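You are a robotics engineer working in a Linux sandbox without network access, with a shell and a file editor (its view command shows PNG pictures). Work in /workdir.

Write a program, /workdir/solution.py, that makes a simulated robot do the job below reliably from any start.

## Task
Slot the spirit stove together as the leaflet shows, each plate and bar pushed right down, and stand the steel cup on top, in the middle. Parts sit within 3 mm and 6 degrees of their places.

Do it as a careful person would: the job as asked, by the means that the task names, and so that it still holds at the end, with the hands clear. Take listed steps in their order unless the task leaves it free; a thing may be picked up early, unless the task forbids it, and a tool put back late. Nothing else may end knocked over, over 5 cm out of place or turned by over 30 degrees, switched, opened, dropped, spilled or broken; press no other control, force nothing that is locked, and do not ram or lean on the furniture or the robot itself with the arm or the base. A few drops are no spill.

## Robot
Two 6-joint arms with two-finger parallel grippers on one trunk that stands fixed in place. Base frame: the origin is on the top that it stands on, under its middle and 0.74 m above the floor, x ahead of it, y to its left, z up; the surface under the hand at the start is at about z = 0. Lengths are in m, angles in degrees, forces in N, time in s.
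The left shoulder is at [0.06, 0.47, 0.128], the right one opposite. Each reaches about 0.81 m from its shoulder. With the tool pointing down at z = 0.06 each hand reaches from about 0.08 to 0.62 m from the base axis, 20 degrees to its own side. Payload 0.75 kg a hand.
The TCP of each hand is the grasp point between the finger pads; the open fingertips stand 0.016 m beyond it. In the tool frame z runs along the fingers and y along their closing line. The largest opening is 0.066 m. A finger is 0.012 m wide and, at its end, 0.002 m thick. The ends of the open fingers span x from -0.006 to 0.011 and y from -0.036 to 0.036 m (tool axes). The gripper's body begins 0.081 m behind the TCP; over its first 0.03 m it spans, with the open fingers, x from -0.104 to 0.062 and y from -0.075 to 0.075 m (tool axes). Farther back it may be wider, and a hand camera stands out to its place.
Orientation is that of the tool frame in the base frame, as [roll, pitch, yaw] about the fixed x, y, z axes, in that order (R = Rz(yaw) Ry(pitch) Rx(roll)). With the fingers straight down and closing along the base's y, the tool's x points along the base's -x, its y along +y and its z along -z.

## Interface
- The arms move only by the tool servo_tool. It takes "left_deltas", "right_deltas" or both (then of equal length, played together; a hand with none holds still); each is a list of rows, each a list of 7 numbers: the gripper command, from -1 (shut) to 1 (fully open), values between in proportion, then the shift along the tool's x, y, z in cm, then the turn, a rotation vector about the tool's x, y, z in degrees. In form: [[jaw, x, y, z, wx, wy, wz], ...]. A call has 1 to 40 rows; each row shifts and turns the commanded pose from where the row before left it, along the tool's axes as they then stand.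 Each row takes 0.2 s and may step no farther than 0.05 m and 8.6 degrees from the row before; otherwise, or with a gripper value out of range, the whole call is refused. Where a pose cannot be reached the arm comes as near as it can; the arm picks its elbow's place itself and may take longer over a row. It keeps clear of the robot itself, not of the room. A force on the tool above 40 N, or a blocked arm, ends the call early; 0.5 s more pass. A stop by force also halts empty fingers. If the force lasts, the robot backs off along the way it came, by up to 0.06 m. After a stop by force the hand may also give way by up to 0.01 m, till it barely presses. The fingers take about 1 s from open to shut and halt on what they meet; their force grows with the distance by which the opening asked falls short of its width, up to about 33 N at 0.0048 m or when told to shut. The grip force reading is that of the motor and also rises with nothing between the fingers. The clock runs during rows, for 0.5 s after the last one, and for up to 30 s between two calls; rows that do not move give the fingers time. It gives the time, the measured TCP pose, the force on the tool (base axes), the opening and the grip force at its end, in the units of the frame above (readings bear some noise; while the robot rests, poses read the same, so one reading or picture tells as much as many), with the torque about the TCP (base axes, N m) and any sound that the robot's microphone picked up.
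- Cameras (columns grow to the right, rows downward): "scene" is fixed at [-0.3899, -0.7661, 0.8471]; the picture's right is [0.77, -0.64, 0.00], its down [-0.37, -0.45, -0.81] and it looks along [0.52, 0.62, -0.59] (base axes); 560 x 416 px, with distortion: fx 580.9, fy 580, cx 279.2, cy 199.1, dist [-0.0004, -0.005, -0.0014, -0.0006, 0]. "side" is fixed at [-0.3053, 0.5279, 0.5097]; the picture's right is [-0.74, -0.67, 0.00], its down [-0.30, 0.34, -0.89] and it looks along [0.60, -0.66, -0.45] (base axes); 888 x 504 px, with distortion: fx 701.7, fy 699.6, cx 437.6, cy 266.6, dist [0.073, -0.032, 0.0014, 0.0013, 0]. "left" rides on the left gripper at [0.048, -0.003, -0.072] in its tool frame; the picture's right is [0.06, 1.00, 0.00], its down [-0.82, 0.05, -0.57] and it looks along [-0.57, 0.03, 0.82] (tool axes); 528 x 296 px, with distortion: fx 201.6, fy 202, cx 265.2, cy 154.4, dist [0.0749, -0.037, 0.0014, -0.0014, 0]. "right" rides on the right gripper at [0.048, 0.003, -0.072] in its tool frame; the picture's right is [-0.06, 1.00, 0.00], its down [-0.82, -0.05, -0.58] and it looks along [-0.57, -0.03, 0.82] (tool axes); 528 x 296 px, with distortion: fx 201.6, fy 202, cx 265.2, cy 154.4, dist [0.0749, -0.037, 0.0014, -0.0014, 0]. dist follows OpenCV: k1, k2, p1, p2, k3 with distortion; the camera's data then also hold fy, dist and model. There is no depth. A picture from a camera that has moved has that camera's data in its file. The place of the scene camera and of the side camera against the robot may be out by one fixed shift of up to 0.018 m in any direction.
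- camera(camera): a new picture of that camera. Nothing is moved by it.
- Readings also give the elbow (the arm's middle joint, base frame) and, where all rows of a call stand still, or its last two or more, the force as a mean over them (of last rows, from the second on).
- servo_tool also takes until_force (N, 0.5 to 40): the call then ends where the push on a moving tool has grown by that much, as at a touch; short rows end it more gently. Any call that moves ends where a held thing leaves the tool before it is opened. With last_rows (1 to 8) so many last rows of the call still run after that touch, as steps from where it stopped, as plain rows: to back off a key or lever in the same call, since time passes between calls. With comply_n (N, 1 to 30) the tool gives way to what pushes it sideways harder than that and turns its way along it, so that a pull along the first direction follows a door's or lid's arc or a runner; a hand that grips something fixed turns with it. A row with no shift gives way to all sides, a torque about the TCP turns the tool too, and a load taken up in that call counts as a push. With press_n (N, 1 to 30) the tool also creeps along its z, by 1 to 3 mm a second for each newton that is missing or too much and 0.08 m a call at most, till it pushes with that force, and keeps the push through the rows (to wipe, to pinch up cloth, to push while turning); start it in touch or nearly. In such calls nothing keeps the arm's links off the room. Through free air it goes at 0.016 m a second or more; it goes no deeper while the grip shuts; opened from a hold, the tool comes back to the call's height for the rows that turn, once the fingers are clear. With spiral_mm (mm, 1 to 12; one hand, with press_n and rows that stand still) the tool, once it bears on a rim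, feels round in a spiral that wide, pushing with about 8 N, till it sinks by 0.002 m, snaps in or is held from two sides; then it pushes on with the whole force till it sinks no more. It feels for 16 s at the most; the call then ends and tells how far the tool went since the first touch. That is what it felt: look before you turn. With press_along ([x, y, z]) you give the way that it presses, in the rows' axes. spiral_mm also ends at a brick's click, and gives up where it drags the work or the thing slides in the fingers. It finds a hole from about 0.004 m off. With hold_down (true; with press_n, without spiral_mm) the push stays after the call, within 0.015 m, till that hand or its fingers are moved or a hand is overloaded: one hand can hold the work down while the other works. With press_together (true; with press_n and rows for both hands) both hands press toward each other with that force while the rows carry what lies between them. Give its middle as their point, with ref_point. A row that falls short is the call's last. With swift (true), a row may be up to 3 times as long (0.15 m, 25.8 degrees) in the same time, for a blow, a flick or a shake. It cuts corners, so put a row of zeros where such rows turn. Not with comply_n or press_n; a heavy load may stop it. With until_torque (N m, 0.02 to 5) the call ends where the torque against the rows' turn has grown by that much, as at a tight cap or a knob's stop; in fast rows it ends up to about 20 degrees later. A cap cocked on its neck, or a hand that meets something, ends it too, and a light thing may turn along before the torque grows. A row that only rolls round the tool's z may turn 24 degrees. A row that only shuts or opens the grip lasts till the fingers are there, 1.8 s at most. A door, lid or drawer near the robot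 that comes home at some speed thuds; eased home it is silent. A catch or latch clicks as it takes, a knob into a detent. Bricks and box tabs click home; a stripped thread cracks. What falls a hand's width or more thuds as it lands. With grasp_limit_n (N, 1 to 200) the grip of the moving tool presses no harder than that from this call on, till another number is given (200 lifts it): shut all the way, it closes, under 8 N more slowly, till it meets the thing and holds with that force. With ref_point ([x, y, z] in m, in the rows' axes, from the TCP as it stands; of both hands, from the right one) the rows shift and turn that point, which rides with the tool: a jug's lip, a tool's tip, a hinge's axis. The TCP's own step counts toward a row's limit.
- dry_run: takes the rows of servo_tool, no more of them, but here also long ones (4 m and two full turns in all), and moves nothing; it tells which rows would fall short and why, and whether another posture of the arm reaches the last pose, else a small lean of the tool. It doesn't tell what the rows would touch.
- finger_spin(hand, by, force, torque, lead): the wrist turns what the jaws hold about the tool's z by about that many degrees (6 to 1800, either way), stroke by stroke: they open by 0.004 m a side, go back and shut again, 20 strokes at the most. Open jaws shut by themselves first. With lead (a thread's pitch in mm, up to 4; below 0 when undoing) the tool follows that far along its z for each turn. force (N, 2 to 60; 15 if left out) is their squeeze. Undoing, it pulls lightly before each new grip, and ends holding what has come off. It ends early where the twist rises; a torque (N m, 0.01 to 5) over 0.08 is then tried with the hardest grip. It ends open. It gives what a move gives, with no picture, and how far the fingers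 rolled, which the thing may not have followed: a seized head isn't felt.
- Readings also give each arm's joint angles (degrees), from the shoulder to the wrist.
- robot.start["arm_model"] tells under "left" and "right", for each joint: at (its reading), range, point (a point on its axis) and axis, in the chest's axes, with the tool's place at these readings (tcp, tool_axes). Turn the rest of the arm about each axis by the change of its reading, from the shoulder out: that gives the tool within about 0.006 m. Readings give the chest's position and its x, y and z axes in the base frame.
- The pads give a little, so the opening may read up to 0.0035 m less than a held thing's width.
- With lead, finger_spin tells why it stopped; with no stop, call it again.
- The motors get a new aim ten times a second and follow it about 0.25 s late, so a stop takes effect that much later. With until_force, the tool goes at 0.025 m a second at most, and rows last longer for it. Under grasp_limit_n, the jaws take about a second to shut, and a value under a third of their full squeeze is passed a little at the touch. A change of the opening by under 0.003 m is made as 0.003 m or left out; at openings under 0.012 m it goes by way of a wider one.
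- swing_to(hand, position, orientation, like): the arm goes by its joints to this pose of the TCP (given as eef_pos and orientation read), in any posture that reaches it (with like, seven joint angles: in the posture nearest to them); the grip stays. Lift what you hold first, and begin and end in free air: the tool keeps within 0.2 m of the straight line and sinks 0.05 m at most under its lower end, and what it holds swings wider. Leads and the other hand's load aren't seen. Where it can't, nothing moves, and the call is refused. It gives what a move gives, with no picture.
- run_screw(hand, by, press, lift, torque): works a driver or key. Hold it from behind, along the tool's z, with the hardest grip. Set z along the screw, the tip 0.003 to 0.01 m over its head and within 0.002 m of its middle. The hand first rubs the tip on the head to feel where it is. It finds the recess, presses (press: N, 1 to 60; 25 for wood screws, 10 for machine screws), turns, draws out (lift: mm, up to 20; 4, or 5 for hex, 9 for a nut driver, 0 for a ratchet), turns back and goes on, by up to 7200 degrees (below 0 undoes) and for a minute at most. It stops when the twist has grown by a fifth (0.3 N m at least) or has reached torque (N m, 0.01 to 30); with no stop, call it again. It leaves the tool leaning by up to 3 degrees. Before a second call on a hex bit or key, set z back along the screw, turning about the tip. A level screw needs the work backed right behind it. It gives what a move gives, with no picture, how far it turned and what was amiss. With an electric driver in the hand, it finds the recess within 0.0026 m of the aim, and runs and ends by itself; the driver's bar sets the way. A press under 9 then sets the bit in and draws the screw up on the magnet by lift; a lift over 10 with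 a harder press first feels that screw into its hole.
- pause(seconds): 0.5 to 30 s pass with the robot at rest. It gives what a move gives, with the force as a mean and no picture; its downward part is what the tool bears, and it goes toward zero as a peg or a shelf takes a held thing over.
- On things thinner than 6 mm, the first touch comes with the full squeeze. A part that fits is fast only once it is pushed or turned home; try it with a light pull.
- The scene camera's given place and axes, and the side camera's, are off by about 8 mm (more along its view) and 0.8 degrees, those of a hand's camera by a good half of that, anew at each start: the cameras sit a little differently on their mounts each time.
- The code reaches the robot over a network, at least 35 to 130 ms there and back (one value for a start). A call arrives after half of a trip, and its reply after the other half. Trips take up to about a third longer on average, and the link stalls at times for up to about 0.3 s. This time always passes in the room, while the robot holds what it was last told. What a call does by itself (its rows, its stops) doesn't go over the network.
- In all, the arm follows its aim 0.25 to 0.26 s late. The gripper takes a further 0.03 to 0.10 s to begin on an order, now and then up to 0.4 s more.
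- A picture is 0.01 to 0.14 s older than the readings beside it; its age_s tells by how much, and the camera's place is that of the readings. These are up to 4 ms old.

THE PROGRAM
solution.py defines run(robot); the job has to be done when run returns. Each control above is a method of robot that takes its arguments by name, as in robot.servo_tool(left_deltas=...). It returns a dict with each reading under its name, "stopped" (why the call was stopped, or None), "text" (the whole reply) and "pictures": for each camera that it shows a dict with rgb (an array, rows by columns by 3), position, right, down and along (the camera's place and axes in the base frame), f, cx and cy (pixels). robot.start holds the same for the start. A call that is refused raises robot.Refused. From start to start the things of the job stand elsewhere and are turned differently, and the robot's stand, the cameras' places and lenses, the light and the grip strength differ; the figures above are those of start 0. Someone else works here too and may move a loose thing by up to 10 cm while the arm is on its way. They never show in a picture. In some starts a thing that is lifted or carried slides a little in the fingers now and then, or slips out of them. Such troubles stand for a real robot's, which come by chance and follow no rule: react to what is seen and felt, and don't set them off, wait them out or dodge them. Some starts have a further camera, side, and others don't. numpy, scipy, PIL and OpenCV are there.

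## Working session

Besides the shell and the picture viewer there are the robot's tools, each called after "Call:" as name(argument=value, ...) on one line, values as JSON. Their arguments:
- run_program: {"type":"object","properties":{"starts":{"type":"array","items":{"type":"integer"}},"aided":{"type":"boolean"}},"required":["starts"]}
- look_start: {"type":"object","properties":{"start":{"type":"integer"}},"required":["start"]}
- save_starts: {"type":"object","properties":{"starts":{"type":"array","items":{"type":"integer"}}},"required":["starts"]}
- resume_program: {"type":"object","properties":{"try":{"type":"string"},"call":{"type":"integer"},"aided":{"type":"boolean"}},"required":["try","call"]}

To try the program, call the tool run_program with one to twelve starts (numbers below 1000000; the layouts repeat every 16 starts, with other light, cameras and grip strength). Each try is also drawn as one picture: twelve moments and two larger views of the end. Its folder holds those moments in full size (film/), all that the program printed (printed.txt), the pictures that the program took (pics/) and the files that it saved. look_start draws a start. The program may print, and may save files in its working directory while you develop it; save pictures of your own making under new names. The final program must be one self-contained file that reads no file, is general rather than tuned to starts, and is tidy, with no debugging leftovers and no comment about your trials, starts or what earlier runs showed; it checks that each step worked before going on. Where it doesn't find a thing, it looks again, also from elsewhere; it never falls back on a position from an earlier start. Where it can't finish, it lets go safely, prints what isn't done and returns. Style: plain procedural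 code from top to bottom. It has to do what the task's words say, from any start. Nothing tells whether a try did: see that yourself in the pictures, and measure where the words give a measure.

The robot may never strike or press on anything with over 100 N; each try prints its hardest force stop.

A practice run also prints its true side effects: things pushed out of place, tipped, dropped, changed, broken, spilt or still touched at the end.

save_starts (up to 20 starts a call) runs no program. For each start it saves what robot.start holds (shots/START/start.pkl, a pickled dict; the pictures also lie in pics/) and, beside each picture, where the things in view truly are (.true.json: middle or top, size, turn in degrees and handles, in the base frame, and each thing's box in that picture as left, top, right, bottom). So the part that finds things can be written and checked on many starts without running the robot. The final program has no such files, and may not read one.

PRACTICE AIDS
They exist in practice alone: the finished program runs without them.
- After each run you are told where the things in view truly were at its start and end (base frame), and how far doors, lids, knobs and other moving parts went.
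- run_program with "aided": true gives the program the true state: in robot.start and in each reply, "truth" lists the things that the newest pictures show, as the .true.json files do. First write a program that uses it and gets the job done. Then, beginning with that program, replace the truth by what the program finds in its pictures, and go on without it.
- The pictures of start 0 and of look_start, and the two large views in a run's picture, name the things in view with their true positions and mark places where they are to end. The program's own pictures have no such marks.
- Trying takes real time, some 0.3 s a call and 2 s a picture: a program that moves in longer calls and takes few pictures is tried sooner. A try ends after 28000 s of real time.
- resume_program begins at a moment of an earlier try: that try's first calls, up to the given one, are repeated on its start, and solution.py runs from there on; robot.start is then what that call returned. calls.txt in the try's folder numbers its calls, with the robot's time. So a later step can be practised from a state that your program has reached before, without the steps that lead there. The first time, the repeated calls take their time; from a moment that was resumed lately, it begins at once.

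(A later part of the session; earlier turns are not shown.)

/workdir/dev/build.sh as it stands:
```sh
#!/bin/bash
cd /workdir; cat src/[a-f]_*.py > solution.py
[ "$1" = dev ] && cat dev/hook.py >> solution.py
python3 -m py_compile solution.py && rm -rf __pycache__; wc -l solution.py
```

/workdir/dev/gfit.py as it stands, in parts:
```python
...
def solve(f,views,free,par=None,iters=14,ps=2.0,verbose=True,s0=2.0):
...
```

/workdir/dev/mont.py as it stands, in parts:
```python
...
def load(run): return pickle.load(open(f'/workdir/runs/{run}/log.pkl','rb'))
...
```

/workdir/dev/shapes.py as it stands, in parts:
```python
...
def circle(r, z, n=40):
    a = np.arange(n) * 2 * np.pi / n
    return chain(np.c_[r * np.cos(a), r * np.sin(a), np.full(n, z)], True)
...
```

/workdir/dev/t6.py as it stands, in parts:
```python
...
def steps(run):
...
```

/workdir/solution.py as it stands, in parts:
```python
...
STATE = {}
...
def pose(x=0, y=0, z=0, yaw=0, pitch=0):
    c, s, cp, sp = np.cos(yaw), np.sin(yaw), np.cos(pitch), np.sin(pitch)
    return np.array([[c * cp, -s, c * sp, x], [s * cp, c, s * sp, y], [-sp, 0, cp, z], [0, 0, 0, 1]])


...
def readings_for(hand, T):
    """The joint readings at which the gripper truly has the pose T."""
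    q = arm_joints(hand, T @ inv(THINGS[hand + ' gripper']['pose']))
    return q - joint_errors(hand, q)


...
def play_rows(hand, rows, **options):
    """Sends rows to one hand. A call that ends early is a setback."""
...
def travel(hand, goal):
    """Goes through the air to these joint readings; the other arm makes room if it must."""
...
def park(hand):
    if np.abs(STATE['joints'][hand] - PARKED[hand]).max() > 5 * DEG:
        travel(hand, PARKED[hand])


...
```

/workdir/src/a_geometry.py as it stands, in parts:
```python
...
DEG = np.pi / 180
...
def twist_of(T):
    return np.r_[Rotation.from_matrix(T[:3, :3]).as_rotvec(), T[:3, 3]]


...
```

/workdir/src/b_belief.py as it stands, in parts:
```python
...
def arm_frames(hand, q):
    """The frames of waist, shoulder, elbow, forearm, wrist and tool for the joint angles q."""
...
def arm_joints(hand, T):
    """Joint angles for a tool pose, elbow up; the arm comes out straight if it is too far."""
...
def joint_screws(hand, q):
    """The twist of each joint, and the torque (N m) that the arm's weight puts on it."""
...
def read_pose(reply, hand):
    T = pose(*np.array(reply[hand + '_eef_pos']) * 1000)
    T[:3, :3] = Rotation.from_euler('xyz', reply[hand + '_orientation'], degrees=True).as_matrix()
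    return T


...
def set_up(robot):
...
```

```bash
cd /workdir && export OMP_NUM_THREADS=1 OPENBLAS_NUM_THREADS=1; cat > dev/t7.py <<'EOF'
from t6 import *
import t6
for run in sys.argv[1:]:
    start,rec=pickle.load(open(run+'/rec.pkl','rb'))
    S=steps(run)
    S=[s for s in S if norm(s['D'][:3,3])<30 and norm(twist_of(s['D'])[:3])<5*DEG]
    for s in S:
        o=rec[s['i']-1][2];h=s['h']
        j=s['i']-2
        while 'left_eef_pos' not in rec[j][2]: j-=1
        for key,oo,q in(('a',rec[j][2],s['q0']),('b',o,s['q1'])):
            Sc,w=joint_screws(h,q);p=arm_frames(h,q)[-1,:3,3]
            J=(Sc[3:]+np.cross(Sc[:3].T,p).T)/1000;F=np.array(oo[h+'_force'])
            s[key]=-np.linalg.solve(J[:,:3],J@J.T@F);s[key+'F']=F;s[key+'M']=np.array(oo[h+'_wrist_torque']);s[key+'m']=-Sc[:3].T@s[key+'M']
    Y=np.array([(arm_joints(s['h'],arm_frames(s['h'],s['q0'])[-1]@s['D'])-s['q1'])/DEG for s in S])
    X=np.array([np.r_[s['b']-s['a'],(s['bm']-s['am'])[3:]] for s in S])
    c=(X*Y).sum(0)/(X*X).sum(0)
    print(run,len(S),'K Nm/deg',1/c,'\n resid deg',(Y-X*c).std(0),'sd Y',Y.std(0))
    for s,x,y in list(zip(S,X,Y))[:32]: print(s['i'],'dq',(s['q1']-s['q0'])/DEG,'F',s['bF'],'M',s['bM'],'tau',s['b'],'y',y,'res',(y-x*c)[:3])
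EOF
cd dev; python3 t7.py ../runs/011_start5 ../runs/011_start0
```

```text
../runs/011_start5 55 K Nm/deg [13.39  5.79 17.72  1.08  1.86  1.31] 
 resid deg [0.08 0.53 0.29 0.17 0.32 0.23] sd Y [0.09 0.68 0.44 0.2  0.37 0.23]
49 dq [ 0.06  0.18  1.31 -0.43 -1.45  0.79] F [ 1.7 -3.   5.3] M [ 0.3   0.22 -0.03] tau [0.78 2.46 2.9 ] y [ 0.19  0.36 -0.29 -0.13  0.1   0.07] res [ 0.11  0.36 -0.29]
50 dq [ 0.06  0.99  0.4  -0.02 -0.9   0.07] F [-1.4 -0.7  4.4] M [0.15 0.3  0.05] tau [0.78 2.15 0.89] y [ 0.02 -0.12  0.03  0.37 -0.25  0.  ] res [ 0.02 -0.06  0.14]
51 dq [ 0.03  0.9   1.15  0.3  -2.73  0.03] F [ 2.2 -1.7  4.9] M [0.13 0.33 0.04] tau [0.03 2.37 2.63] y [-0.02  0.02  0.1  -0.17  0.2  -0.02] res [ 0.03 -0.01  0.01]
52 dq [ 0.05  1.02  0.53 -0.32 -1.02  0.17] F [ 1.4 -1.4  5.1] M [ 0.29  0.19 -0.05] tau [0.16 2.49 2.29] y [-0.07 -0.16  0.36 -0.1  -0.42 -0.2 ] res [-0.08 -0.18  0.38]
53 dq [ 0.01  0.07  0.06 -0.02 -0.27  0.01] F [10.5 -7.6 11.1] M [0.53 0.44 0.04] tau [-0.08  5.51  9.07] y [-0.01 -0.07 -0.06  0.02  0.27 -0.01] res [ 0.01 -0.59 -0.44]
54 dq [ 0.02 -0.02 -0.02  0.07  0.6   0.  ] F [-6.1  4.5 -5.2] M [-0.27 -0.27 -0.01] tau [ 0.01 -2.58 -4.94] y [-0.03 -1.46 -0.83 -0.07  0.45 -0.01] res [-0.04 -0.07 -0.04]
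55 dq [-0.02 -0.03 -0.95  0.05  1.4  -0.03] F [ 1.6 -0.7 -8.6] M [-0.13 -0.25 -0.04] tau [-0.22 -4.18 -1.49] y [-0.01 -1.01 -0.05 -0.12  0.09  0.02] res [ 0.01 -0.73 -0.24]
58 dq [-0.05  0.83  1.23 -1.3  -2.52 -0.14] F [ 0.5 -2.1  5.2] M [0.32 0.02 0.02] tau [0.09 2.43 2.45] y [ 0.29  1.4   0.7  -0.5  -0.19  0.7 ] res [0.27 0.8  0.76]
62 dq [ 0.26 -0.01  2.71 -1.21 -2.96  1.26] F [ 0.5 -4.8  4.2] M [ 0.33  0.01 -0.01] tau [0.53 1.92 3.33] y [ 0.17  0.1  -0.03  0.21 -0.16 -0.13] res [ 0.12  0.05 -0.1 ]
63 dq [ 0.15  0.28  0.51  0.27 -1.13 -0.24] F [-0.5 -2.5  3.4] M [ 0.25  0.2  -0.01] tau [0.68 1.6  1.98] y [ 0.02  0.24 -0.04  0.17  0.05 -0.04] res [0.01 0.29 0.03]
66 dq [-0.03  0.48 -0.04  0.01 -0.34 -0.24] F [ 0.1 -1.5  3.9] M [0.3  0.19 0.03] tau [0.2  1.86 1.77] y [-0.16 -0.13  0.19  0.03 -0.21  0.22] res [-0.14 -0.05  0.23]
69 dq [-0.16  0.01  0.04  0.31 -0.19  0.03] F [ 1.4 -2.8  4.1] M [0.36 0.11 0.03] tau [-0.27  1.95  2.58] y [ 0.05 -0.16  0.02 -0.2  -0.08  0.25] res [ 0.08 -0.17  0.02]
72 dq [ 0.01  0.08 -0.39 -0.51  0.56  0.09] F [-4.6 12.3 -1.1] M [-0.12 -0.17  0.01] tau [ 0.4  -0.4  -6.34] y [ 0.01 -0.14 -0.3   0.05 -0.12 -0.39] res [-0.03  0.29  0.22]
73 dq [-0.02 -0.02  0.46  0.13 -1.07 -0.06] F [ 1.4 -5.2  2.5] M [0.3  0.21 0.06] tau [0.12 1.17 3.19] y [ 0.04  0.15  0.52  0.4  -0.21 -0.16] res [ 0.06 -0.12 -0.02]
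74 dq [-0.    0.13  0.15  0.35 -0.11 -0.33] F [ 0.1 -0.7  3.5] M [0.19 0.19 0.04] tau [0.07 1.68 1.31] y [ 0.03  0.18  0.04 -0.19 -0.11  0.18] res [0.04 0.09 0.15]
75 dq [ 0.03  0.27  0.13 -0.   -0.4   0.03] F [-0.1 -3.7  5.9] M [0.29 0.2  0.01] tau [0.67 2.84 3.29] y [ 0.01  0.04  0.04 -0.19  0.02  0.15] res [-0.04 -0.15 -0.07]
76 dq [ 0.13 -0.01  0.23 -0.   -0.21  0.24] F [ 1.2 -2.2 12.5] M [ 0.29  0.07 -0.08] tau [-0.26  6.01  4.66] y [-0.12  0.28  0.03 -0.19 -0.21 -0.08] res [-0.06 -0.27 -0.05]
77 dq [-0.01 -0.01  0.01  0.   -0.   -0.01] F [-1.7  3.6  4.3] M [-0.28 -0.2  -0.04] tau [ 0.29  2.07 -0.63] y [ 0.01 -0.29 -0.31  0.    0.62  0.01] res [-0.03  0.39 -0.01]
80 dq [-0.01 -0.04 -0.17 -0.59  0.69  0.21] F [-1.6  4.5 -6.4] M [-0.26 -0.19  0.  ] tau [ 0.09 -3.06 -4.  ] y [-0.01 -1.45 -0.84 -0.06  0.53  0.03] res [-0.01 -0.52 -0.65]
81 dq [ 0.02 -0.63 -3.19 -0.07  4.64 -0.05] F [-0.2 -1.2 -9.2] M [-0.35  0.01  0.02] tau [ 0.29 -4.47 -2.1 ] y [-0.03 -1.28  0.91  0.51 -0.9  -0.3 ] res [-0.05 -1.03  0.8 ]
84 dq [ 0.01 -0.32  1.39  0.14 -2.41 -0.5 ] F [  6.6 -19.7  -1.9] M [0.26 0.2  0.01] tau [-0.21 -1.37  8.86] y [-0.03 -0.13  0.76 -0.01 -0.24  0.44] res [-0.01 -0.62  0.14]
85 dq [-0.03 -0.25  1.18  0.16 -1.25  0.23] F [  5.9 -15.1  -1.7] M [0.19 0.11 0.06] tau [-0.6  -1.09  6.89] y [ 0.    0.52 -0.4  -0.18  0.38  0.39] res [ 0.03  0.47 -0.29]
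88 dq [ 0.    0.03 -0.2  -0.27 -0.19  0.41] F [-4.3 15.5 -1. ] M [ 0.19  0.01 -0.02] tau [-0.3  -0.21 -7.61] y [-0.04  1.87 -0.65 -0.12  0.17 -0.42] res [-0.04  1.68  0.22]
91 dq [-0.01  0.66 -0.26  0.01  0.4  -0.42] F [-4.3 13.9 -1.3] M [-0.3  -0.08 -0.04] tau [-0.03 -0.43 -7.03] y [-0.02  0.26  0.09  0.38  0.09 -0.17] res [-0.02  0.22  0.06]
94 dq [-0.03  0.24 -0.07  0.12 -0.09 -0.18] F [ 1.4 -0.4  3.5] M [0.17 0.16 0.02] tau [-0.67  1.68  1.36] y [-0.    0.03  0.81 -0.02 -0.59  0.17] res [ 0.06 -0.35  0.29]
95 dq [-0.06  0.18  0.5   0.12 -0.6   0.1 ] F [ 1.5 -2.1  3.8] M [0.28 0.17 0.05] tau [-0.44  1.82  2.2 ] y [ 0.06 -0.03 -0.05 -0.14  0.04  0.23] res [ 0.05 -0.06 -0.1 ]
96 dq [-0.02  0.16  0.3  -0.12 -0.55  0.04] F [ 0.9 -1.9  7.2] M [0.22 0.03 0.  ] tau [-0.16  3.46  2.99] y [ 0.2   0.11 -0.04 -0.26 -0.02  0.05] res [ 0.18 -0.18 -0.09]
97 dq [ 0.06 -0.    0.17 -0.   -0.17  0.17] F [ 1.   0.  10.1] M [ 0.31  0.08 -0.05] tau [-0.52  4.86  2.98] y [ 0.02  0.32 -0.01 -0.02 -0.27 -0.11] res [ 0.05  0.08 -0.01]
98 dq [ 0.04 -0.02  0.14 -0.   -0.12  0.14] F [ 0.6 -1.5 15.5] M [ 0.31  0.18 -0.14] tau [-0.05  7.46  5.09] y [-0.02  0.41 -0.09 -0.02 -0.28 -0.25] res [-0.05 -0.04 -0.21]
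99 dq [ 0.06 -0.01  0.05 -0.11 -0.03  0.  ] F [-2.2  8.4  5.1] M [-0.29 -0.1  -0.1 ] tau [-0.23  2.46 -2.6 ] y [-0.06 -0.37 -0.44  0.11  0.82 -0.01] res [-0.05  0.49 -0.01]
102 dq [-0.23  0.17 -0.86  0.35  0.74 -0.87] F [-4.2 15.9 -1.8] M [-0.34 -0.01 -0.02] tau [-0.41 -0.8  -8.1 ] y [-0.09 -0.41 -0.43  0.18  0.54  0.26] res [-0.09  0.25 -0.12]
106 dq [-0.01 -0.03 -0.06  0.01 -0.62 -0.01] F [  4.3 -16.6  -3.8] M [ 0.31  0.2  -0.01] tau [ 0.48 -2.24  6.66] y [ 0.02 -0.23  0.98 -0.08 -0.88 -0.24] res [ 0.04 -0.56  0.49]
../runs/011_start0 58 K Nm/deg [23.31 11.47 30.29  3.28  2.61  0.79] 
 resid deg [0.13 0.53 0.38 0.26 0.41 0.3 ] sd Y [0.13 0.59 0.47 0.26 0.44 0.31]
49 dq [-0.34  1.1   0.43  0.34 -0.92 -1.21] F [ 3.3 -1.9  6. ] M [0.15 0.29 0.07] tau [-0.11  2.91  3.87] y [ 0.03 -0.25  0.56  0.1  -0.57 -0.42] res [ 0.04 -0.25  0.55]
50 dq [-0.02  0.32  1.52  0.23 -2.33 -0.32] F [ 3.3 -2.2  5.9] M [0.22 0.3  0.01] tau [0.03 2.9  3.92] y [ 0.18  0.06 -0.31 -0.11  0.47  0.03] res [ 0.17  0.06 -0.31]
51 dq [ 0.02  1.02  0.83  0.09 -1.33 -0.27] F [-1.6  1.3  4.2] M [0.09 0.09 0.01] tau [-0.14  1.98  0.55] y [ 0.04  0.26 -0.09 -0.15 -0.49  0.24] res [0.05 0.34 0.03]
52 dq [ 0.06  1.3   0.43 -0.03 -2.14 -0.14] F [ 3.  -1.7  5.6] M [0.17 0.31 0.09] tau [-0.11  2.86  3.56] y [-0.01 -0.1   0.16 -0.33  0.02  0.49] res [-0.02 -0.18  0.06]
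53 dq [-0.05  0.03  0.06  0.06 -0.11  0.18] F [ 2.8 -2.3  4.9] M [0.29 0.24 0.  ] tau [0.23 2.52 3.4 ] y [ 0.04 -0.13  0.1  -0.15  0.13  0.14] res [ 0.03 -0.1   0.1 ]
54 dq [ 0.02 -0.01  0.12 -0.09 -0.2  -0.04] F [ 3.4 -1.8  6.6] M [0.14 0.46 0.06] tau [-0.18  3.37  4.1 ] y [-0.02  0.01 -0.12  0.09  0.2   0.04] res [ 0.   -0.06 -0.14]
55 dq [-0.05  0.01 -0.36 -0.06  1.06 -0.  ] F [-7.2  5.7 -5.5] M [-0.11 -0.29 -0.06] tau [-0.49 -3.01 -6.18] y [ 0.05 -1.56 -0.45  0.06  0.01  0.03] res [ 0.06 -1.   -0.11]
56 dq [ 0.02 -0.21 -0.57 -0.04  1.16  0.27] F [  0.5   0.8 -10. ] M [-0.26 -0.23 -0.06] tau [-0.48 -4.84 -3.53] y [ 0.03 -1.05  0.03  0.07 -0.04 -0.2 ] res [ 0.03 -0.89 -0.06]
59 dq [-0.02  1.2   1.62 -0.89 -2.88  0.28] F [ 1.6 -4.8  4.9] M [0.37 0.04 0.08] tau [0.33 2.67 4.06] y [ 0.5   0.07  0.87 -0.55 -0.34  0.45] res [ 0.45 -0.29  0.36]
63 dq [ 0.3   0.42  1.53 -0.15 -1.97  0.03] F [ 0.9 -4.3  4.5] M [0.38 0.02 0.08] tau [0.62 2.53 3.61] y [-0.07  0.32 -0.52 -0.31  0.51  0.19] res [-0.08  0.3  -0.5 ]
64 dq [-0.01  0.71  0.3  -0.51 -0.35  0.5 ] F [-4.9 11.6 -0.5] M [-0.23 -0.19 -0.04] tau [-0.27 -0.3  -5.57] y [-0.19 -0.07 -0.23  0.21 -0.05 -0.31] res [-0.15  0.18  0.07]
67 dq [ 0.02  0.02  0.22  0.46 -0.74 -0.19] F [ 2.5 -1.4  1.7] M [0.25 0.19 0.  ] tau [-1.09  0.99  1.63] y [-0.27 -0.18  0.06  0.59 -0.08 -0.66] res [-0.24 -0.27 -0.2 ]
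70 dq [-0.06 -0.01  0.22  0.13 -0.51 -0.08] F [  7.8 -17.4  -0.3] M [ 0.33  0.   -0.02] tau [ 0.17 -0.07  8.01] y [-0.11 -1.46  0.43 -0.06 -0.28 -0.25] res [-0.14 -1.35  0.2 ]
73 dq [-0.2   0.    0.65  0.45 -0.94 -1.11] F [  9.5 -21.1  -1.1] M [0.31 0.21 0.11] tau [ 0.16 -0.41  9.45] y [ 0.08 -0.45  0.1  -0.46  0.21  0.81] res [ 0.12 -0.44  0.04]
74 dq [-0.   -0.07  0.77 -0.15 -0.84  0.27] F [  9.1 -19.7  -0.5] M [0.33 0.06 0.09] tau [-0.    0.02  9.11] y [ 0.2   0.05 -0.03 -0.53 -0.02  0.68] res [ 0.21  0.01 -0.02]
75 dq [ 0.14 -0.05  0.12 -0.45 -0.15  0.84] F [ 2.1 -5.8 -2.4] M [ 0.02 -0.13 -0.03] tau [ 0.35 -1.29  1.69] y [-0.06  0.3   0.11  0.16 -0.33 -0.33] res [-0.07  0.41  0.36]
76 dq [-0.   -0.04  0.07  0.04 -0.12 -0.14] F [ 4.5 -7.7  1.3] M [0.39 0.09 0.03] tau [-0.56  0.88  4.3 ] y [-0.05  0.34  0.05  0.11 -0.22 -0.19] res [-0.01  0.15 -0.04]
77 dq [ 0.01 -0.08  0.17 -0.03 -0.2   0.1 ] F [  6.7 -13.    7.5] M [0.38 0.33 0.03] tau [-0.44  4.52  9.23] y [-0.07  0.41 -0.12  0.14 -0.01 -0.29] res [-0.07  0.1  -0.29]
78 dq [-0.   -0.02  0.02 -0.09  0.1  -0.04] F [-2.2  7.8 -5.5] M [-0.28 -0.24 -0.06] tau [-0.79 -3.26 -5.64] y [ 0.   -0.49 -0.79  0.1   1.18  0.06] res [ 0.02  0.19 -0.3 ]
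81 dq [-0.2   0.06 -0.9   0.31  1.15 -0.14] F [-1.9  6.9 -6.8] M [-0.34 -0.06 -0.07] tau [-0.71 -3.95 -5.74] y [ 0.04 -0.21 -0.51  0.18  0.37 -0.29] res [ 0.06 -0.11 -0.43]
82 dq [-0.02 -0.59 -1.95  0.17  3.12 -0.52] F [-0.8  1.2 -9.4] M [-0.3  -0.12 -0.04] tau [ 0.2  -5.36 -4.33] y [ 0.3  -0.72 -0.18 -0.48  0.19  0.42] res [ 0.26 -0.6  -0.23]
85 dq [ 0.16 -0.06  0.2  -0.28 -1.02  0.65] F [  9.1 -26.   -1. ] M [0.36 0.02 0.06] tau [ 1.72 -0.86 11.11] y [-0.04 -0.14  1.34  0.11 -0.84 -0.06] res [-0.11 -0.5   0.86]
86 dq [ 0.   -0.21  2.23  0.08 -2.03 -0.07] F [ 10.2 -25.6  -1.9] M [0.32 0.16 0.06] tau [ 0.96 -1.03 10.93] y [-0.17  0.38 -0.79  0.27  0.57 -0.33] res [-0.14  0.4  -0.79]
89 dq [ 0.    0.06 -1.1   0.08  0.58 -0.36] F [-7.1 19.2 -3.2] M [-0.32 -0.06 -0.05] tau [-1.03 -1.75 -9.88] y [-0.05  1.47  0.29 -0.04 -0.72  0.19] res [0.03 1.51 0.94]
92 dq [-0.03  0.02  0.94 -0.17 -1.    0.34] F [ 2.1 -5.1  3. ] M [0.34 0.04 0.05] tau [0.13 1.73 3.54] y [ 0.    0.39  0.54 -0.19  0.09  0.17] res [-0.04  0.08  0.12]
95 dq [-0.01 -0.07  0.3   0.46 -0.22 -0.18] F [ 2.2 -5.3  4. ] M [0.3  0.23 0.05] tau [0.13 2.32 4.04] y [ 0.    0.3  -0.17  0.02  0.18 -0.18] res [ 0.01  0.3  -0.18]
96 dq [-0.11  0.18  0.21  0.03 -0.19 -0.04] F [ 2.  -4.8  4.6] M [0.39 0.02 0.04] tau [0.1  2.67 4.05] y [ 0.1   0.19 -0.27 -0.48  0.18  0.02] res [ 0.11  0.16 -0.27]
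97 dq [ 0.03  0.18  0.23 -0.42 -0.47 -0.18] F [ 1.3 -3.2  4.9] M [ 0.36 -0.02 -0.01] tau [0.08 2.84 3.43] y [ 0.2   0.19 -0.23  0.18  0.21  0.19] res [ 0.2   0.17 -0.21]
98 dq [ 0.26  0.43 -0.08  0.03  0.12  0.25] F [-6.4 16.3  2.5] M [-0.29 -0.01 -0.03] tau [-0.69  1.17 -6.54] y [-0.18 -0.08  0.08  0.39 -0.32  0.1 ] res [-0.15  0.07  0.41]
99 dq [-0.    0.    0.01  0.07 -0.07  0.43] F [-1.1  3.   9.5] M [0.41 0.3  0.  ] tau [-0.21  5.39  2.39] y [-0.3   0.18  0.4   0.09 -0.84 -0.66] res [-0.32 -0.19  0.11]
100 dq [-0.03  0.09 -0.08  0.25 -0.11 -0.18] F [-6.  17.9  9.7] M [ 0.41  0.3  -0.06] tau [-1.4   5.27 -4.25] y [-0.15  0.09  0.49 -0.16 -0.74 -0.33] res [-0.1  0.1  0.7]
101 dq [ 0.   -0.04  0.41  0.16 -0.83 -0.47] F [ 1.2  1.  17. ] M [0.55 0.25 0.09] tau [-1.05  9.75  6.56] y [-0.15  0.15  0.1  -0.32  0.04  0.14] res [-0.17 -0.24 -0.26]
```

```bash
cd /workdir && cat dev/e6.py dev/base1.py dev/f2.py | head -120; ls runs/008_start5; head -c 1500 runs/011_start5/calls.txt
```

```text
def rec(tag,h,r):
    LOG.append(dict(tag=tag,h=h,cmd=S[h],r=strip(r)))
def gq(h,q,tag,**kw):
    p,R,_=fk(h,q);rows=rows_to(*S[h],p,R,1.0);r=servo(h,rows,**kw);S[h]=(p,R);rec(tag,h,r);return r
def run(robot):
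    init(robot);S['model']=robot.start['arm_model'];LOG.append(dict(tag='start',model=S['model'],r=strip(robot.start)))
    try:
        go('right',[0.3,-0.35,0.25],down(0))
        h='left'
        for P in([0.3,0.1,0.15],[0.25,0.35,0.2]):
            r=go(h,P,down(0));rec('arrive',h,r)
            for i in range(4): rec('pause',h,robot.pause(seconds=0.5))
            q0=ik(h,*S[h],r['left_joint angles'])[0];st=np.array([.15,.15,0,.2,.5,.4,.5])
            for k in list(range(1,11))+list(range(9,-11,-1))+list(range(-9,1)):
                gq(h,q0+k*st,'stair')
            rec('zero',h,servo(h,[[1,0,0,0,0,0,0]]))
            rec('idle',h,go('right',[0.3,-0.35,0.3],down(0)));rec('idle',h,go('right',[0.3,-0.35,0.25],down(0)))
            rec('pause',h,robot.pause(seconds=20))
            rec('zero',h,servo(h,[[1,0,0,0,0,0,0]]))
            for k in list(range(1,11))+list(range(9,-11,-2)):
                gq(h,q0+k*st,'stair2')
        print(robot.dry_run(left_deltas=[[1,1,2,3,0,0,0]])['text'])
        print(robot.dry_run(left_deltas=[[1,-60,0,0,0,0,0]])['text'])
        go(h,[0.42,0.36,0.15],down(0));go(h,[0.42,0.36,0.05],down(0),-1);rec('above',h,S['r'])
        r=servo(h,[[-1,0,0,0.5,0,0,0]]*10,until_force=12);print(r['text']);rec('touch',h,r)
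        rec('zero',h,servo(h,[[-1,0,0,0,0,0,0]]))
        for i in range(12): rec('up',h,servo(h,[[-1,0,0,-0.3,0,0,0]]))
        r=robot.swing_to(hand=h,position=[0.42,0.36,0.06],orientation=[180,0,180]);S[h]=(np.array([0.42,0.36,0.06]),down(0));rec('swing',h,r);print(r['text'])
        for i in range(20):
            r=servo(h,[[-1,0,0,0.3,0,0,0]]);S[h]=(S[h][0]-[0,0,0.003],S[h][1]);rec('down',h,r)
            if r['stopped']:print(r['text']);break
        for i in range(20):
            r=servo(h,[[-1,0,0,-0.3,0,0,0]]);S[h]=(S[h][0]+[0,0,0.003],S[h][1]);rec('up2',h,r)
    finally:
        save()
def goc(h,p,R,jaw=None):
    q=S['r'][h+'_joint angles']
    p0,R0=S[h];p=np.array(p,float)
    rv=Rot.from_matrix(R0.T@R).as_rotvec()
    for s in np.linspace(0,1,8):
        q,e=ik(h,p0+(p-p0)*s,R0@rot(rv*s),q)
        if e>1e-3 or q[3]<16 or abs(q[6])>172 or q[5]>123:
            print('SKIP',h,p,q,e);return False
    go(h,p,R,jaw);return True
def view(h,target,yaw,elev,dist,tag):
    # camera looks at target through the free upper middle of its picture; elev = angle of the ray from vertical
    R=down(yaw,elev-18)
    ray=R@np.array([-np.sin(np.radians(18)),0,np.cos(np.radians(18))])
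    c=np.array(target)-ray*dist
    p=c-R@np.array([0.048,0,-0.072])
    if goc(h,p,R): snap(h,tag)
from fit1 import *
def toolT(r,h):
    T=np.eye(4);T[:3,:3]=Rot.from_euler('xyz',r[h+'_orientation'],degrees=True).as_matrix();T[:3,3]=np.array(r[h+'_eef_pos'])*1000;return T
def segs(p,w):
    A=p[0:3];B=p[3:6];A2=np.r_[p[6:8],A[2]];D=np.r_[p[8:10],-6];C=np.r_[p[10:12],-12]
    e=np.array([[D,A2],[A,B],[B,C]])+[0,w/2,0]
    return np.r_[e,e*[1,-1,1]]
if __name__=='__main__':
  L=load('007_start5');J=[l for l in L if l['tag']=='jaw' and l['cam']=='left']
  M=inv(toolT(J[0]['last'],'left'))@camT(J[0]['pic']);pic=J[0]['pic'];print(M)
  obs={66.1:[[(347.5,120),(470,160)],[(347.5,120),(341.3,140)],[(341.3,140),(400.8,295.4)],[(194.2,111.7),(60,142.5)],[(194.2,111.7),(197.1,130.8)],[(197.1,130.8),(128.8,295.4)]],
     33.1:[[(309.2,118.3),(470,182.1)],[(309.2,118.3),(305.8,137.9)],[(305.8,137.9),(345.8,295.4)],[(232.9,112.9),(60,170.8)],[(232.9,112.9),(234.2,133.8)],[(234.2,133.8),(190,295.4)]]}
  p0=np.array([6,0,16,-6,0,16,6,1,12,12,-10,0.])
  def res(x):
    out=[(x[:12]-p0)/20,x[12:]/4];T=inv(M@ex(np.r_[0,0,0,x[12:]]))
    for w,o in obs.items():
        u=proj(pic,ap(T,segs(x,w)));o=np.array(o)
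        d=o[:,1]-o[:,0];n=d[:,::-1]*[1,-1]/np.linalg.norm(d,axis=1)[:,None]
        out.append(((u-o[:,:1])*n[:,None]).sum(2).ravel());out.append((u[[1,4]]-o[[1,4]]).ravel())
    return np.concatenate(out)
  o=least_squares(res,np.r_[p0,0,0,0]);print(o.x,o.cost);p=o.x[:12]
  sets=[]
  for run in('007_start5','007_start11'):
    L=load(run)
    for h in('left','right'):
        sets.append([(l['pic'],inv(toolT(l['last'],h))@camT(l['pic']),l['last'][h+'_width']*1000) for l in L if l['tag']=='jaw' and l['cam']==h][:4])
  for k in range(16):
    s=pickle.load(open(f'../shots/{k}/start.pkl','rb'))
    for h in('left','right'): sets.append([(s['pictures'][h],inv(toolT(s,h))@camT(s['pictures'][h]),s[h+'_width']*1000)])
  print(np.array([s[0][1][:3,3] for s in sets]).std(0),np.array([[s[0][0]['f'],s[0][0]['cx'],s[0][0]['cy']] for s in sets]).std(0))
  tt=np.linspace(0.12,0.88,10)
  def pts(p,w,pic,T):
    e=segs(p,w);P=(e[:,:1]+tt[None,:,None]*(e[:,1:]-e[:,:1])).reshape(-1,3);d=np.repeat(e[:,1]-e[:,0],len(tt),0)
    C=ap(T,P);uv=proj(pic,C);t=proj(pic,ap(T,P+d*0.01))-uv;t/=np.linalg.norm(t,axis=1)[:,None]
    n=t[:,::-1]*(1,-1)*np.repeat([1,1,1,-1,-1,-1],len(tt))[:,None]
    return dict(C=C,uv=uv,n=n)
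  X=np.zeros((len(sets),6));rng=np.random.default_rng(0)
  for i,st in enumerate(sets):
    pic,M,w=st[0];g=cv2.GaussianBlur(np.log(pic['rgb'].max(2)+15.).astype(np.float32),(0,0),1);mu=np.zeros(3);sd=np.ones(3)*4
    s=pts(p,w,pic,inv(M))
    for it in range(6):
        c=mu+sd*rng.normal(size=(2000,3));uv=proj(pic,s['C'][None]-c[:,None])
        k=max(2,sd.mean()*3);f=lambda u:cv2.remap(g,u.astype(np.float32),None,1,borderMode=1)
        sc=np.minimum(f(uv-k*s['n'])-f(uv+k*s['n']),0.6).sum(1);el=c[np.argsort(-sc)[:50]];mu=el.mean(0);sd=el.std(0)*1.3
    X[i,3:]=mu
  for it in range(14):
    H=np.zeros((12+X.size,)*2);b=np.zeros(len(H));rm=[]
    for i,st in enumerate(sets):
        for pic,M,w in st:
            T=inv(M@ex(X[i]));s=pts(p,w,pic,T);r,wt=match(pic,s,6,max(0.8,3*0.8**it))
            Jm=np.c_[np.array([((pts(p+e*.01,w,pic,T)['uv']-s['uv'])*s['n']).sum(1)*100 for e in np.eye(12)]).T,-jac(pic,s)]
            idx=np.r_[np.arange(12),12+6*i+np.arange(6)];wt=wt/0.3**2/2
            H[np.ix_(idx,idx)]+=(Jm*wt[:,None]).T@Jm;b[idx]+=Jm.T@(wt*r);rm.append(np.sqrt((wt*r*r).sum()/wt.sum()))
    pr=np.r_[[1/10**2]*12,np.tile([1/0.006**2]*3+[1/3**2]*3,len(sets))];x=np.linalg.solve(H+np.diag(pr),b-pr*np.r_[p-p0,X.ravel()])
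    p=p+x[:12];X+=x[12:].reshape(-1,6)
  print(p,np.array(rm).round(2));print(np.c_[np.degrees(X[:,:3]),X[:,3:]].T.round(1));print(np.degrees(X[:,:3].std(0)),X[:,3:].std(0))
calls.txt
film
film.png
log.pkl
pics
printed.txt
solution.py
1 2.8 s servo_tool
2 5.0 s servo_tool
3 6.0 s pause
4 6.1 s camera
5 7.7 s servo_tool
6 8.7 s pause
7 8.7 s camera
8 10.1 s servo_tool
9 11.1 s pause
10 11.2 s camera
11 13.6 s servo_tool
12 16.3 s servo_tool
13 17.4 s pause
14 17.4 s camera
15 19.0 s servo_tool
16 20.0 s pause
17 20.1 s camera
18 21.6 s servo_tool
19 22.6 s pause
20 22.7 s camera
21 29.9 s servo_tool
22 31.0 s pause
23 31.0 s camera
24 33.6 s servo_tool
25 34.6 s pause
26 34.7 s camera
27 37.9 s servo_tool
28 38.9 s pause
29 39.0 s camera
30 41.5 s servo_tool
31 42.5 s pause
32 42.6 s camera
33 47.8 s servo_tool
34 51.5 s servo_tool
35 52.5 s pause
36 52.6 s camera
37 55.1 s servo_tool
38 56.2 s pause
39 56.2 s camera
40 59.8 s servo_tool
41 60.8 s pause
42 60.9 s camera
43 71.6 s servo_tool
44 72.7 s pause
45 72.7 s camera
46 74.0 s servo_tool
47 75.1 s pause
48 75.1 s camera
49 76.2 s servo_tool
50 77.1 s servo_tool
51 78.1 s servo_tool
52 79.1 s servo_tool
53 80.6 s servo_tool
54 81.4 s servo_tool
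55 82.3 s servo_tool
56 84.3 s servo_tool
57 87.8 s servo_tool
58 88.8 s servo_tool
59 91.8 s servo_tool
60 92.8 s pause
61 92.8 s camera
62 94.0 s servo_tool
63 94.8 s servo_tool
64 95.8 s pause
65 95.8 s camera
66 96.9 s servo_tool
67 98.0 s pause
68 98.0 s camera
69 98.9 s servo_tool
70 100.0 s pause
71 100.0 s camera
72 100.9 s servo_tool
73 101.7 s servo_tool
74 102.4 s servo_tool
75 103.2 s servo_tool
76 103.9 s servo_tool
77 104.7 s servo_tool
78 105.7 s pause
79 105.8 s camera
80 106.7 s servo_tool
81 10
```

```bash
cd /workdir/dev && export OMP_NUM_THREADS=1 OPENBLAS_NUM_THREADS=1; cat > t8.py <<'EOF'
from t6 import *
L=pickle.load(open('../runs/008_start5/log.pkl','rb'))
class R: pass
r=R();r.start=pickle.load(open('../shots/5/start.pkl','rb'));set_up(r)
rows=[]
for l in L[1:]:
    if l['tag'] in('arrive','pause','stair','zero','stair2','idle'):
        T=np.eye(4);T[:3,3]=np.array(l['cmd'][0])*1000;T[:3,:3]=l['cmd'][1]
        c=arm_joints('left',T)/DEG;q=arm_joints('left',read_pose(l['r'],'left'))/DEG
        if l['tag']=='arrive': c0=c
        rows.append((c-c0,q-c0))
W=1300;img=np.full((6*150,W,3),255,np.uint8)
for j in range(6):
    c=np.array([r[0][j] for r in rows]);q=np.array([r[1][j] for r in rows]);e=c-q
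    for y in(-1,0,1): cv2.line(img,(0,j*150+75-y*40),(W,j*150+75-y*40),(200,200,200))
    for v,col,s in((c,(255,0,0),60/np.abs(c).max()),(e,(0,0,255),40)):
        p=np.c_[np.arange(len(v))*W/len(v),j*150+75-v*s].astype(np.int32);cv2.polylines(img,[p],False,col)
        for x in p: cv2.circle(img,tuple(map(int,x)),2,col,-1)
cv2.imwrite('../v/a.png',img)
EOF
python3 t8.py
```

```text
(no output)
```

View /workdir/v/a.png

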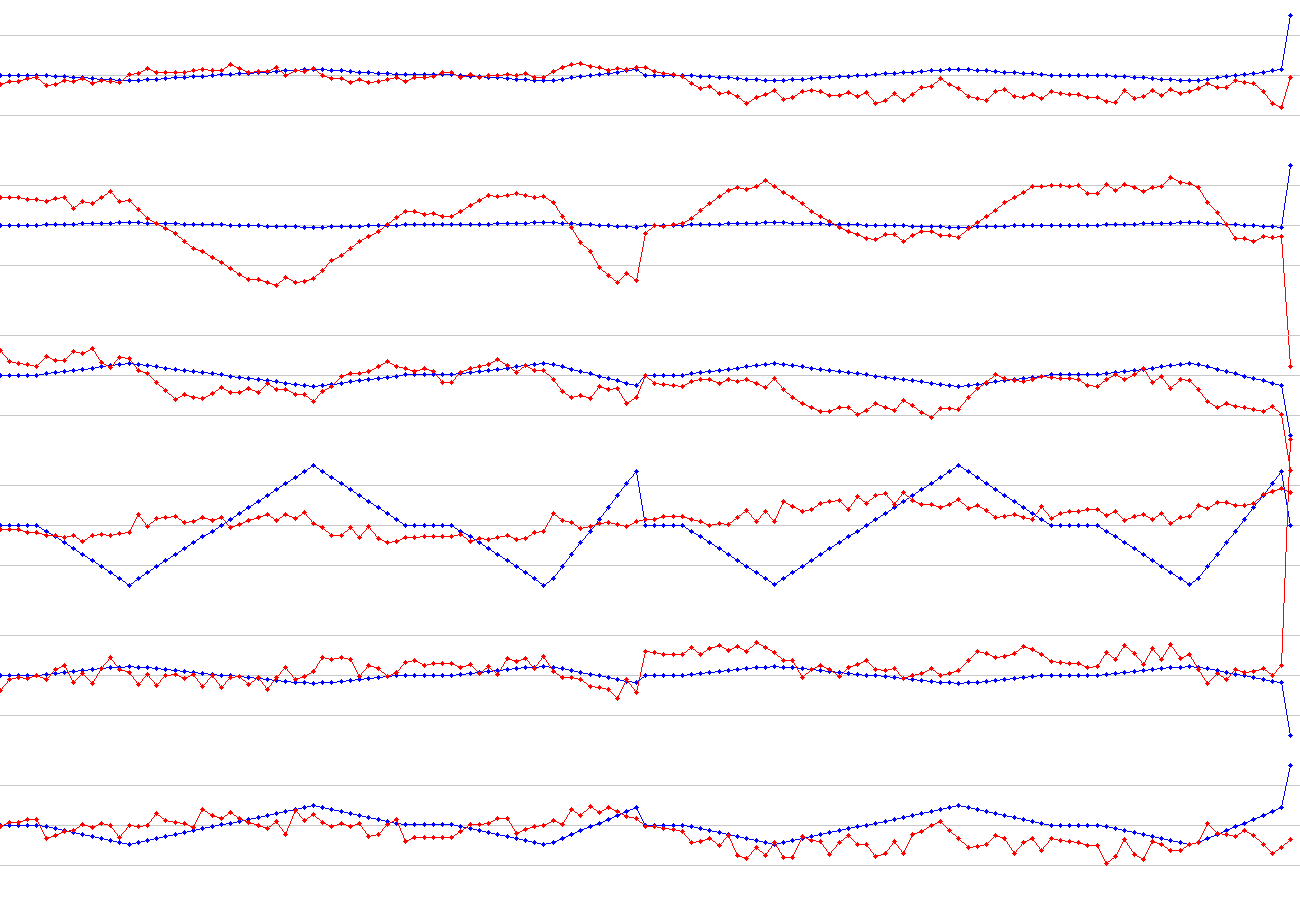

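```bash
cd /workdir && cat > dev/x2.py <<'EOF'
def _run(robot):
    set_up(robot)
    STATE.update(handle=np.zeros(120), extent=np.array([445, 330, 300]))
    park('right');out=[]
    for v,(step,ws) in enumerate(((3,[1]),(3,[1,1,1]),(3,[5,4,3,2,1,0.5]),(1,[1]),(8,[1,1]),(8,[5,5,4,3,2,1]))):
        travel('left',readings_for('left',pose(250,50,330,pitch=180*DEG)))
        play_rows('left',[[0,0,1,0,0,0]]*3)
        L=[]
        for k in range(22):
            play_rows('left',[[0,0,step/10*w/sum(ws),0,0,0] for w in ws]);L.append((arm_frames('left',STATE['joints']['left'])[-1],STATE['joints']['left']))
        out.append((step,ws,L))
    _pk.dump(out,open('x2.pkl','wb'))
EOF
dev/build.sh dev; cat dev/x2.py >> solution.py
```

```text
1372 solution.py
```

Call:
run_program(starts=[5], aided=true)

```text
start 5: the program ran to its end; ended at 178 s after 145 calls; force stops 0; side effects: none; picture: runs/012_start5/film.png
truly, at the start (base frame, m): stove pan middle [0.202, 0.011, 0.011], turned -83.0 degrees; side plate middle [0.239, 0.225, 0.05], turned 9.0 degrees; side plate middle [0.28, -0.262, 0.05], turned 1.0 degrees; door plate middle [0.279, -0.212, 0.05], turned 1.0 degrees; vent plate middle [0.231, 0.275, 0.05], turned 9.0 degrees; long pot bar middle [0.247, 0.176, 0.025], turned 9.0 degrees; short pot bar middle [0.278, -0.162, 0.025], turned 1.0 degrees; spirit burner middle [0.451, 0.179, 0.019], turned 166.0 degrees; flame ring middle [0.368, 0.072, 0.008], turned -159.0 degrees; steel cup middle [0.424, -0.179, 0.035], turned 65.0 degrees; plate rest middle [0.279, -0.212, 0.011], turned -89.0 degrees; plate rest middle [0.239, 0.225, 0.011], turned -81.0 degrees; stove leaflet middle [0.656, 0.093, 0.133], turned -90.0 degrees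; penlight cell middle [0.265, -0.48, 0.012], turned -90.0 degrees; green flashlight middle [0.38, -0.535, 0.073], turned -81.0 degrees; penlight cell middle [0.265, -0.52, 0.012], turned -90.0 degrees
truly, at the end (base frame, m): stove pan middle [0.202, 0.011, 0.011], turned -83.0 degrees; side plate middle [0.239, 0.225, 0.05], turned 9.0 degrees; side plate middle [0.28, -0.262, 0.05], turned 1.0 degrees; door plate middle [0.279, -0.212, 0.05], turned 1.0 degrees; vent plate middle [0.231, 0.275, 0.05], turned 9.0 degrees; long pot bar middle [0.247, 0.176, 0.025], turned 9.0 degrees; short pot bar middle [0.278, -0.162, 0.025], turned 1.0 degrees; spirit burner middle [0.451, 0.179, 0.019], turned 166.0 degrees; flame ring middle [0.368, 0.072, 0.008], turned -159.0 degrees; steel cup middle [0.424, -0.179, 0.035], turned 65.0 degrees; plate rest middle [0.239, 0.225, 0.011], turned -81.0 degrees; green flashlight middle [0.38, -0.535, 0.073], turned -81.0 degrees; penlight cell middle [0.265, -0.48, 0.012], turned -90.0 degrees; plate rest middle [0.279, -0.212, 0.011], turned -89.0 degrees; penlight cell middle [0.265, -0.52, 0.012], turned -90.0 degrees; d cell middle [0.265, -0.569, 0.022], turned -90.0 degrees
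```

```bash
cd /workdir/dev && export OMP_NUM_THREADS=1 OPENBLAS_NUM_THREADS=1; cat > t9.py <<'EOF'
from t6 import *
for step,ws,L in pickle.load(open('../runs/012_start5/x2.pkl','rb')):
    X=np.array([np.r_[T[:3,3],twist_of(T@inv(L[0][0]))[:3]/DEG] for T,q in L]);X[:,2]+=step*np.arange(len(X));X-=X[0]
    Q=np.array([q for T,q in L])/DEG
    print(step,len(ws),'sd of k-step differences')
    for k in(1,2,4,8): print('   ',k,(X[k:]-X[:-k]).std(0),'  q',(Q[k:]-Q[:-k]).std(0) if k==1 else '')
    if step==3 and len(ws)==6: print(X)
EOF
python3 t9.py
```

```text
3 1 sd of k-step differences
    1 [0.21 0.45 0.53 0.09 0.06 0.02]   q [0.02 0.17 0.3  0.04 0.18 0.03]
    2 [0.22 0.54 0.78 0.06 0.06 0.03]   q 
    4 [0.25 0.55 0.83 0.07 0.08 0.04]   q 
    8 [0.22 0.48 0.64 0.08 0.05 0.05]   q 
3 3 sd of k-step differences
    1 [0.23 0.34 0.85 0.09 0.04 0.  ]   q [0.02 0.15 0.3  0.02 0.15 0.02]
    2 [0.22 0.39 0.8  0.09 0.04 0.  ]   q 
    4 [0.33 0.47 0.92 0.08 0.03 0.  ]   q 
    8 [0.36 0.5  0.79 0.08 0.05 0.  ]   q 
3 6 sd of k-step differences
    1 [0.34 0.64 0.61 0.08 0.05 0.  ]   q [0.03 0.18 0.29 0.04 0.14 0.03]
    2 [0.3  0.63 0.65 0.07 0.05 0.  ]   q 
    4 [0.24 0.47 0.58 0.07 0.06 0.  ]   q 
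    8 [0.28 0.49 0.63 0.09 0.06 0.  ]   q 
[[ 0.   0.   0.   0.   0.   0. ]
 [-0.6  0.9  0.7  0.1 -0.   0. ]
 [-0.5  1.1  0.9  0.1 -0.   0. ]
 [-0.2  0.2  0.   0.1 -0.   0. ]
 [ 0.  -0.   0.   0.1 -0.   0. ]
 [-0.5  1.  -0.4  0.1 -0.   0. ]
 [-0.2  0.7  0.   0.1 -0.   0. ]
 [-0.1  0.2  0.2  0.1 -0.   0. ]
 [-0.1  0.8  0.4  0.1 -0.   0. ]
 [-0.1  0.2 -0.2  0.1 -0.1  0. ]
 [-0.2  0.4  0.2 -0.  -0.1  0. ]
 [ 0.2  0.3 -0.9  0.1 -0.1  0. ]
 [-0.6  1.   0.  -0.  -0.1  0. ]
 [-0.2  0.8  0.2 -0.  -0.1  0. ]
 [-0.3  0.4 -0.5 -0.  -0.1  0. ]
 [-0.1  0.4 -1.1  0.1 -0.   0. ]
 [-0.3  0.6  0.1 -0.  -0.1  0. ]
 [-0.   0.2 -0.7 -0.1 -0.1 -0. ]
 [-0.1  0.7 -1.1  0.1 -0.   0. ]
 [-0.1 -0.2 -1.  -0.  -0.1  0. ]
 [-0.6  1.4 -1.5  0.1 -0.1  0. ]
 [-0.2  0.9 -1.  -0.  -0.1  0. ]]
1 1 sd of k-step differences
    1 [0.17 0.28 0.5  0.05 0.   0.04]   q [0.02 0.09 0.22 0.02 0.15 0.05]
    2 [0.19 0.34 0.59 0.07 0.   0.05]   q 
    4 [0.22 0.47 0.6  0.07 0.   0.05]   q 
    8 [0.16 0.25 0.81 0.06 0.   0.06]   q 
8 2 sd of k-step differences
    1 [0.36 0.54 1.21 0.14 0.06 0.03]   q [0.03 0.3  0.63 0.03 0.27 0.04]
    2 [0.33 0.65 2.19 0.23 0.09 0.04]   q 
    4 [0.33 0.55 3.95 0.37 0.15 0.06]   q 
    8 [0.39 0.63 6.03 0.57 0.24 0.06]   q 
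8 6 sd of k-step differences
    1 [0.24 0.4  1.21 0.12 0.06 0.04]   q [0.02 0.29 0.63 0.03 0.27 0.05]
    2 [0.19 0.4  2.04 0.22 0.11 0.05]   q 
    4 [0.29 0.55 3.64 0.39 0.19 0.06]   q 
    8 [0.28 0.51 5.32 0.58 0.27 0.05]   q 
```

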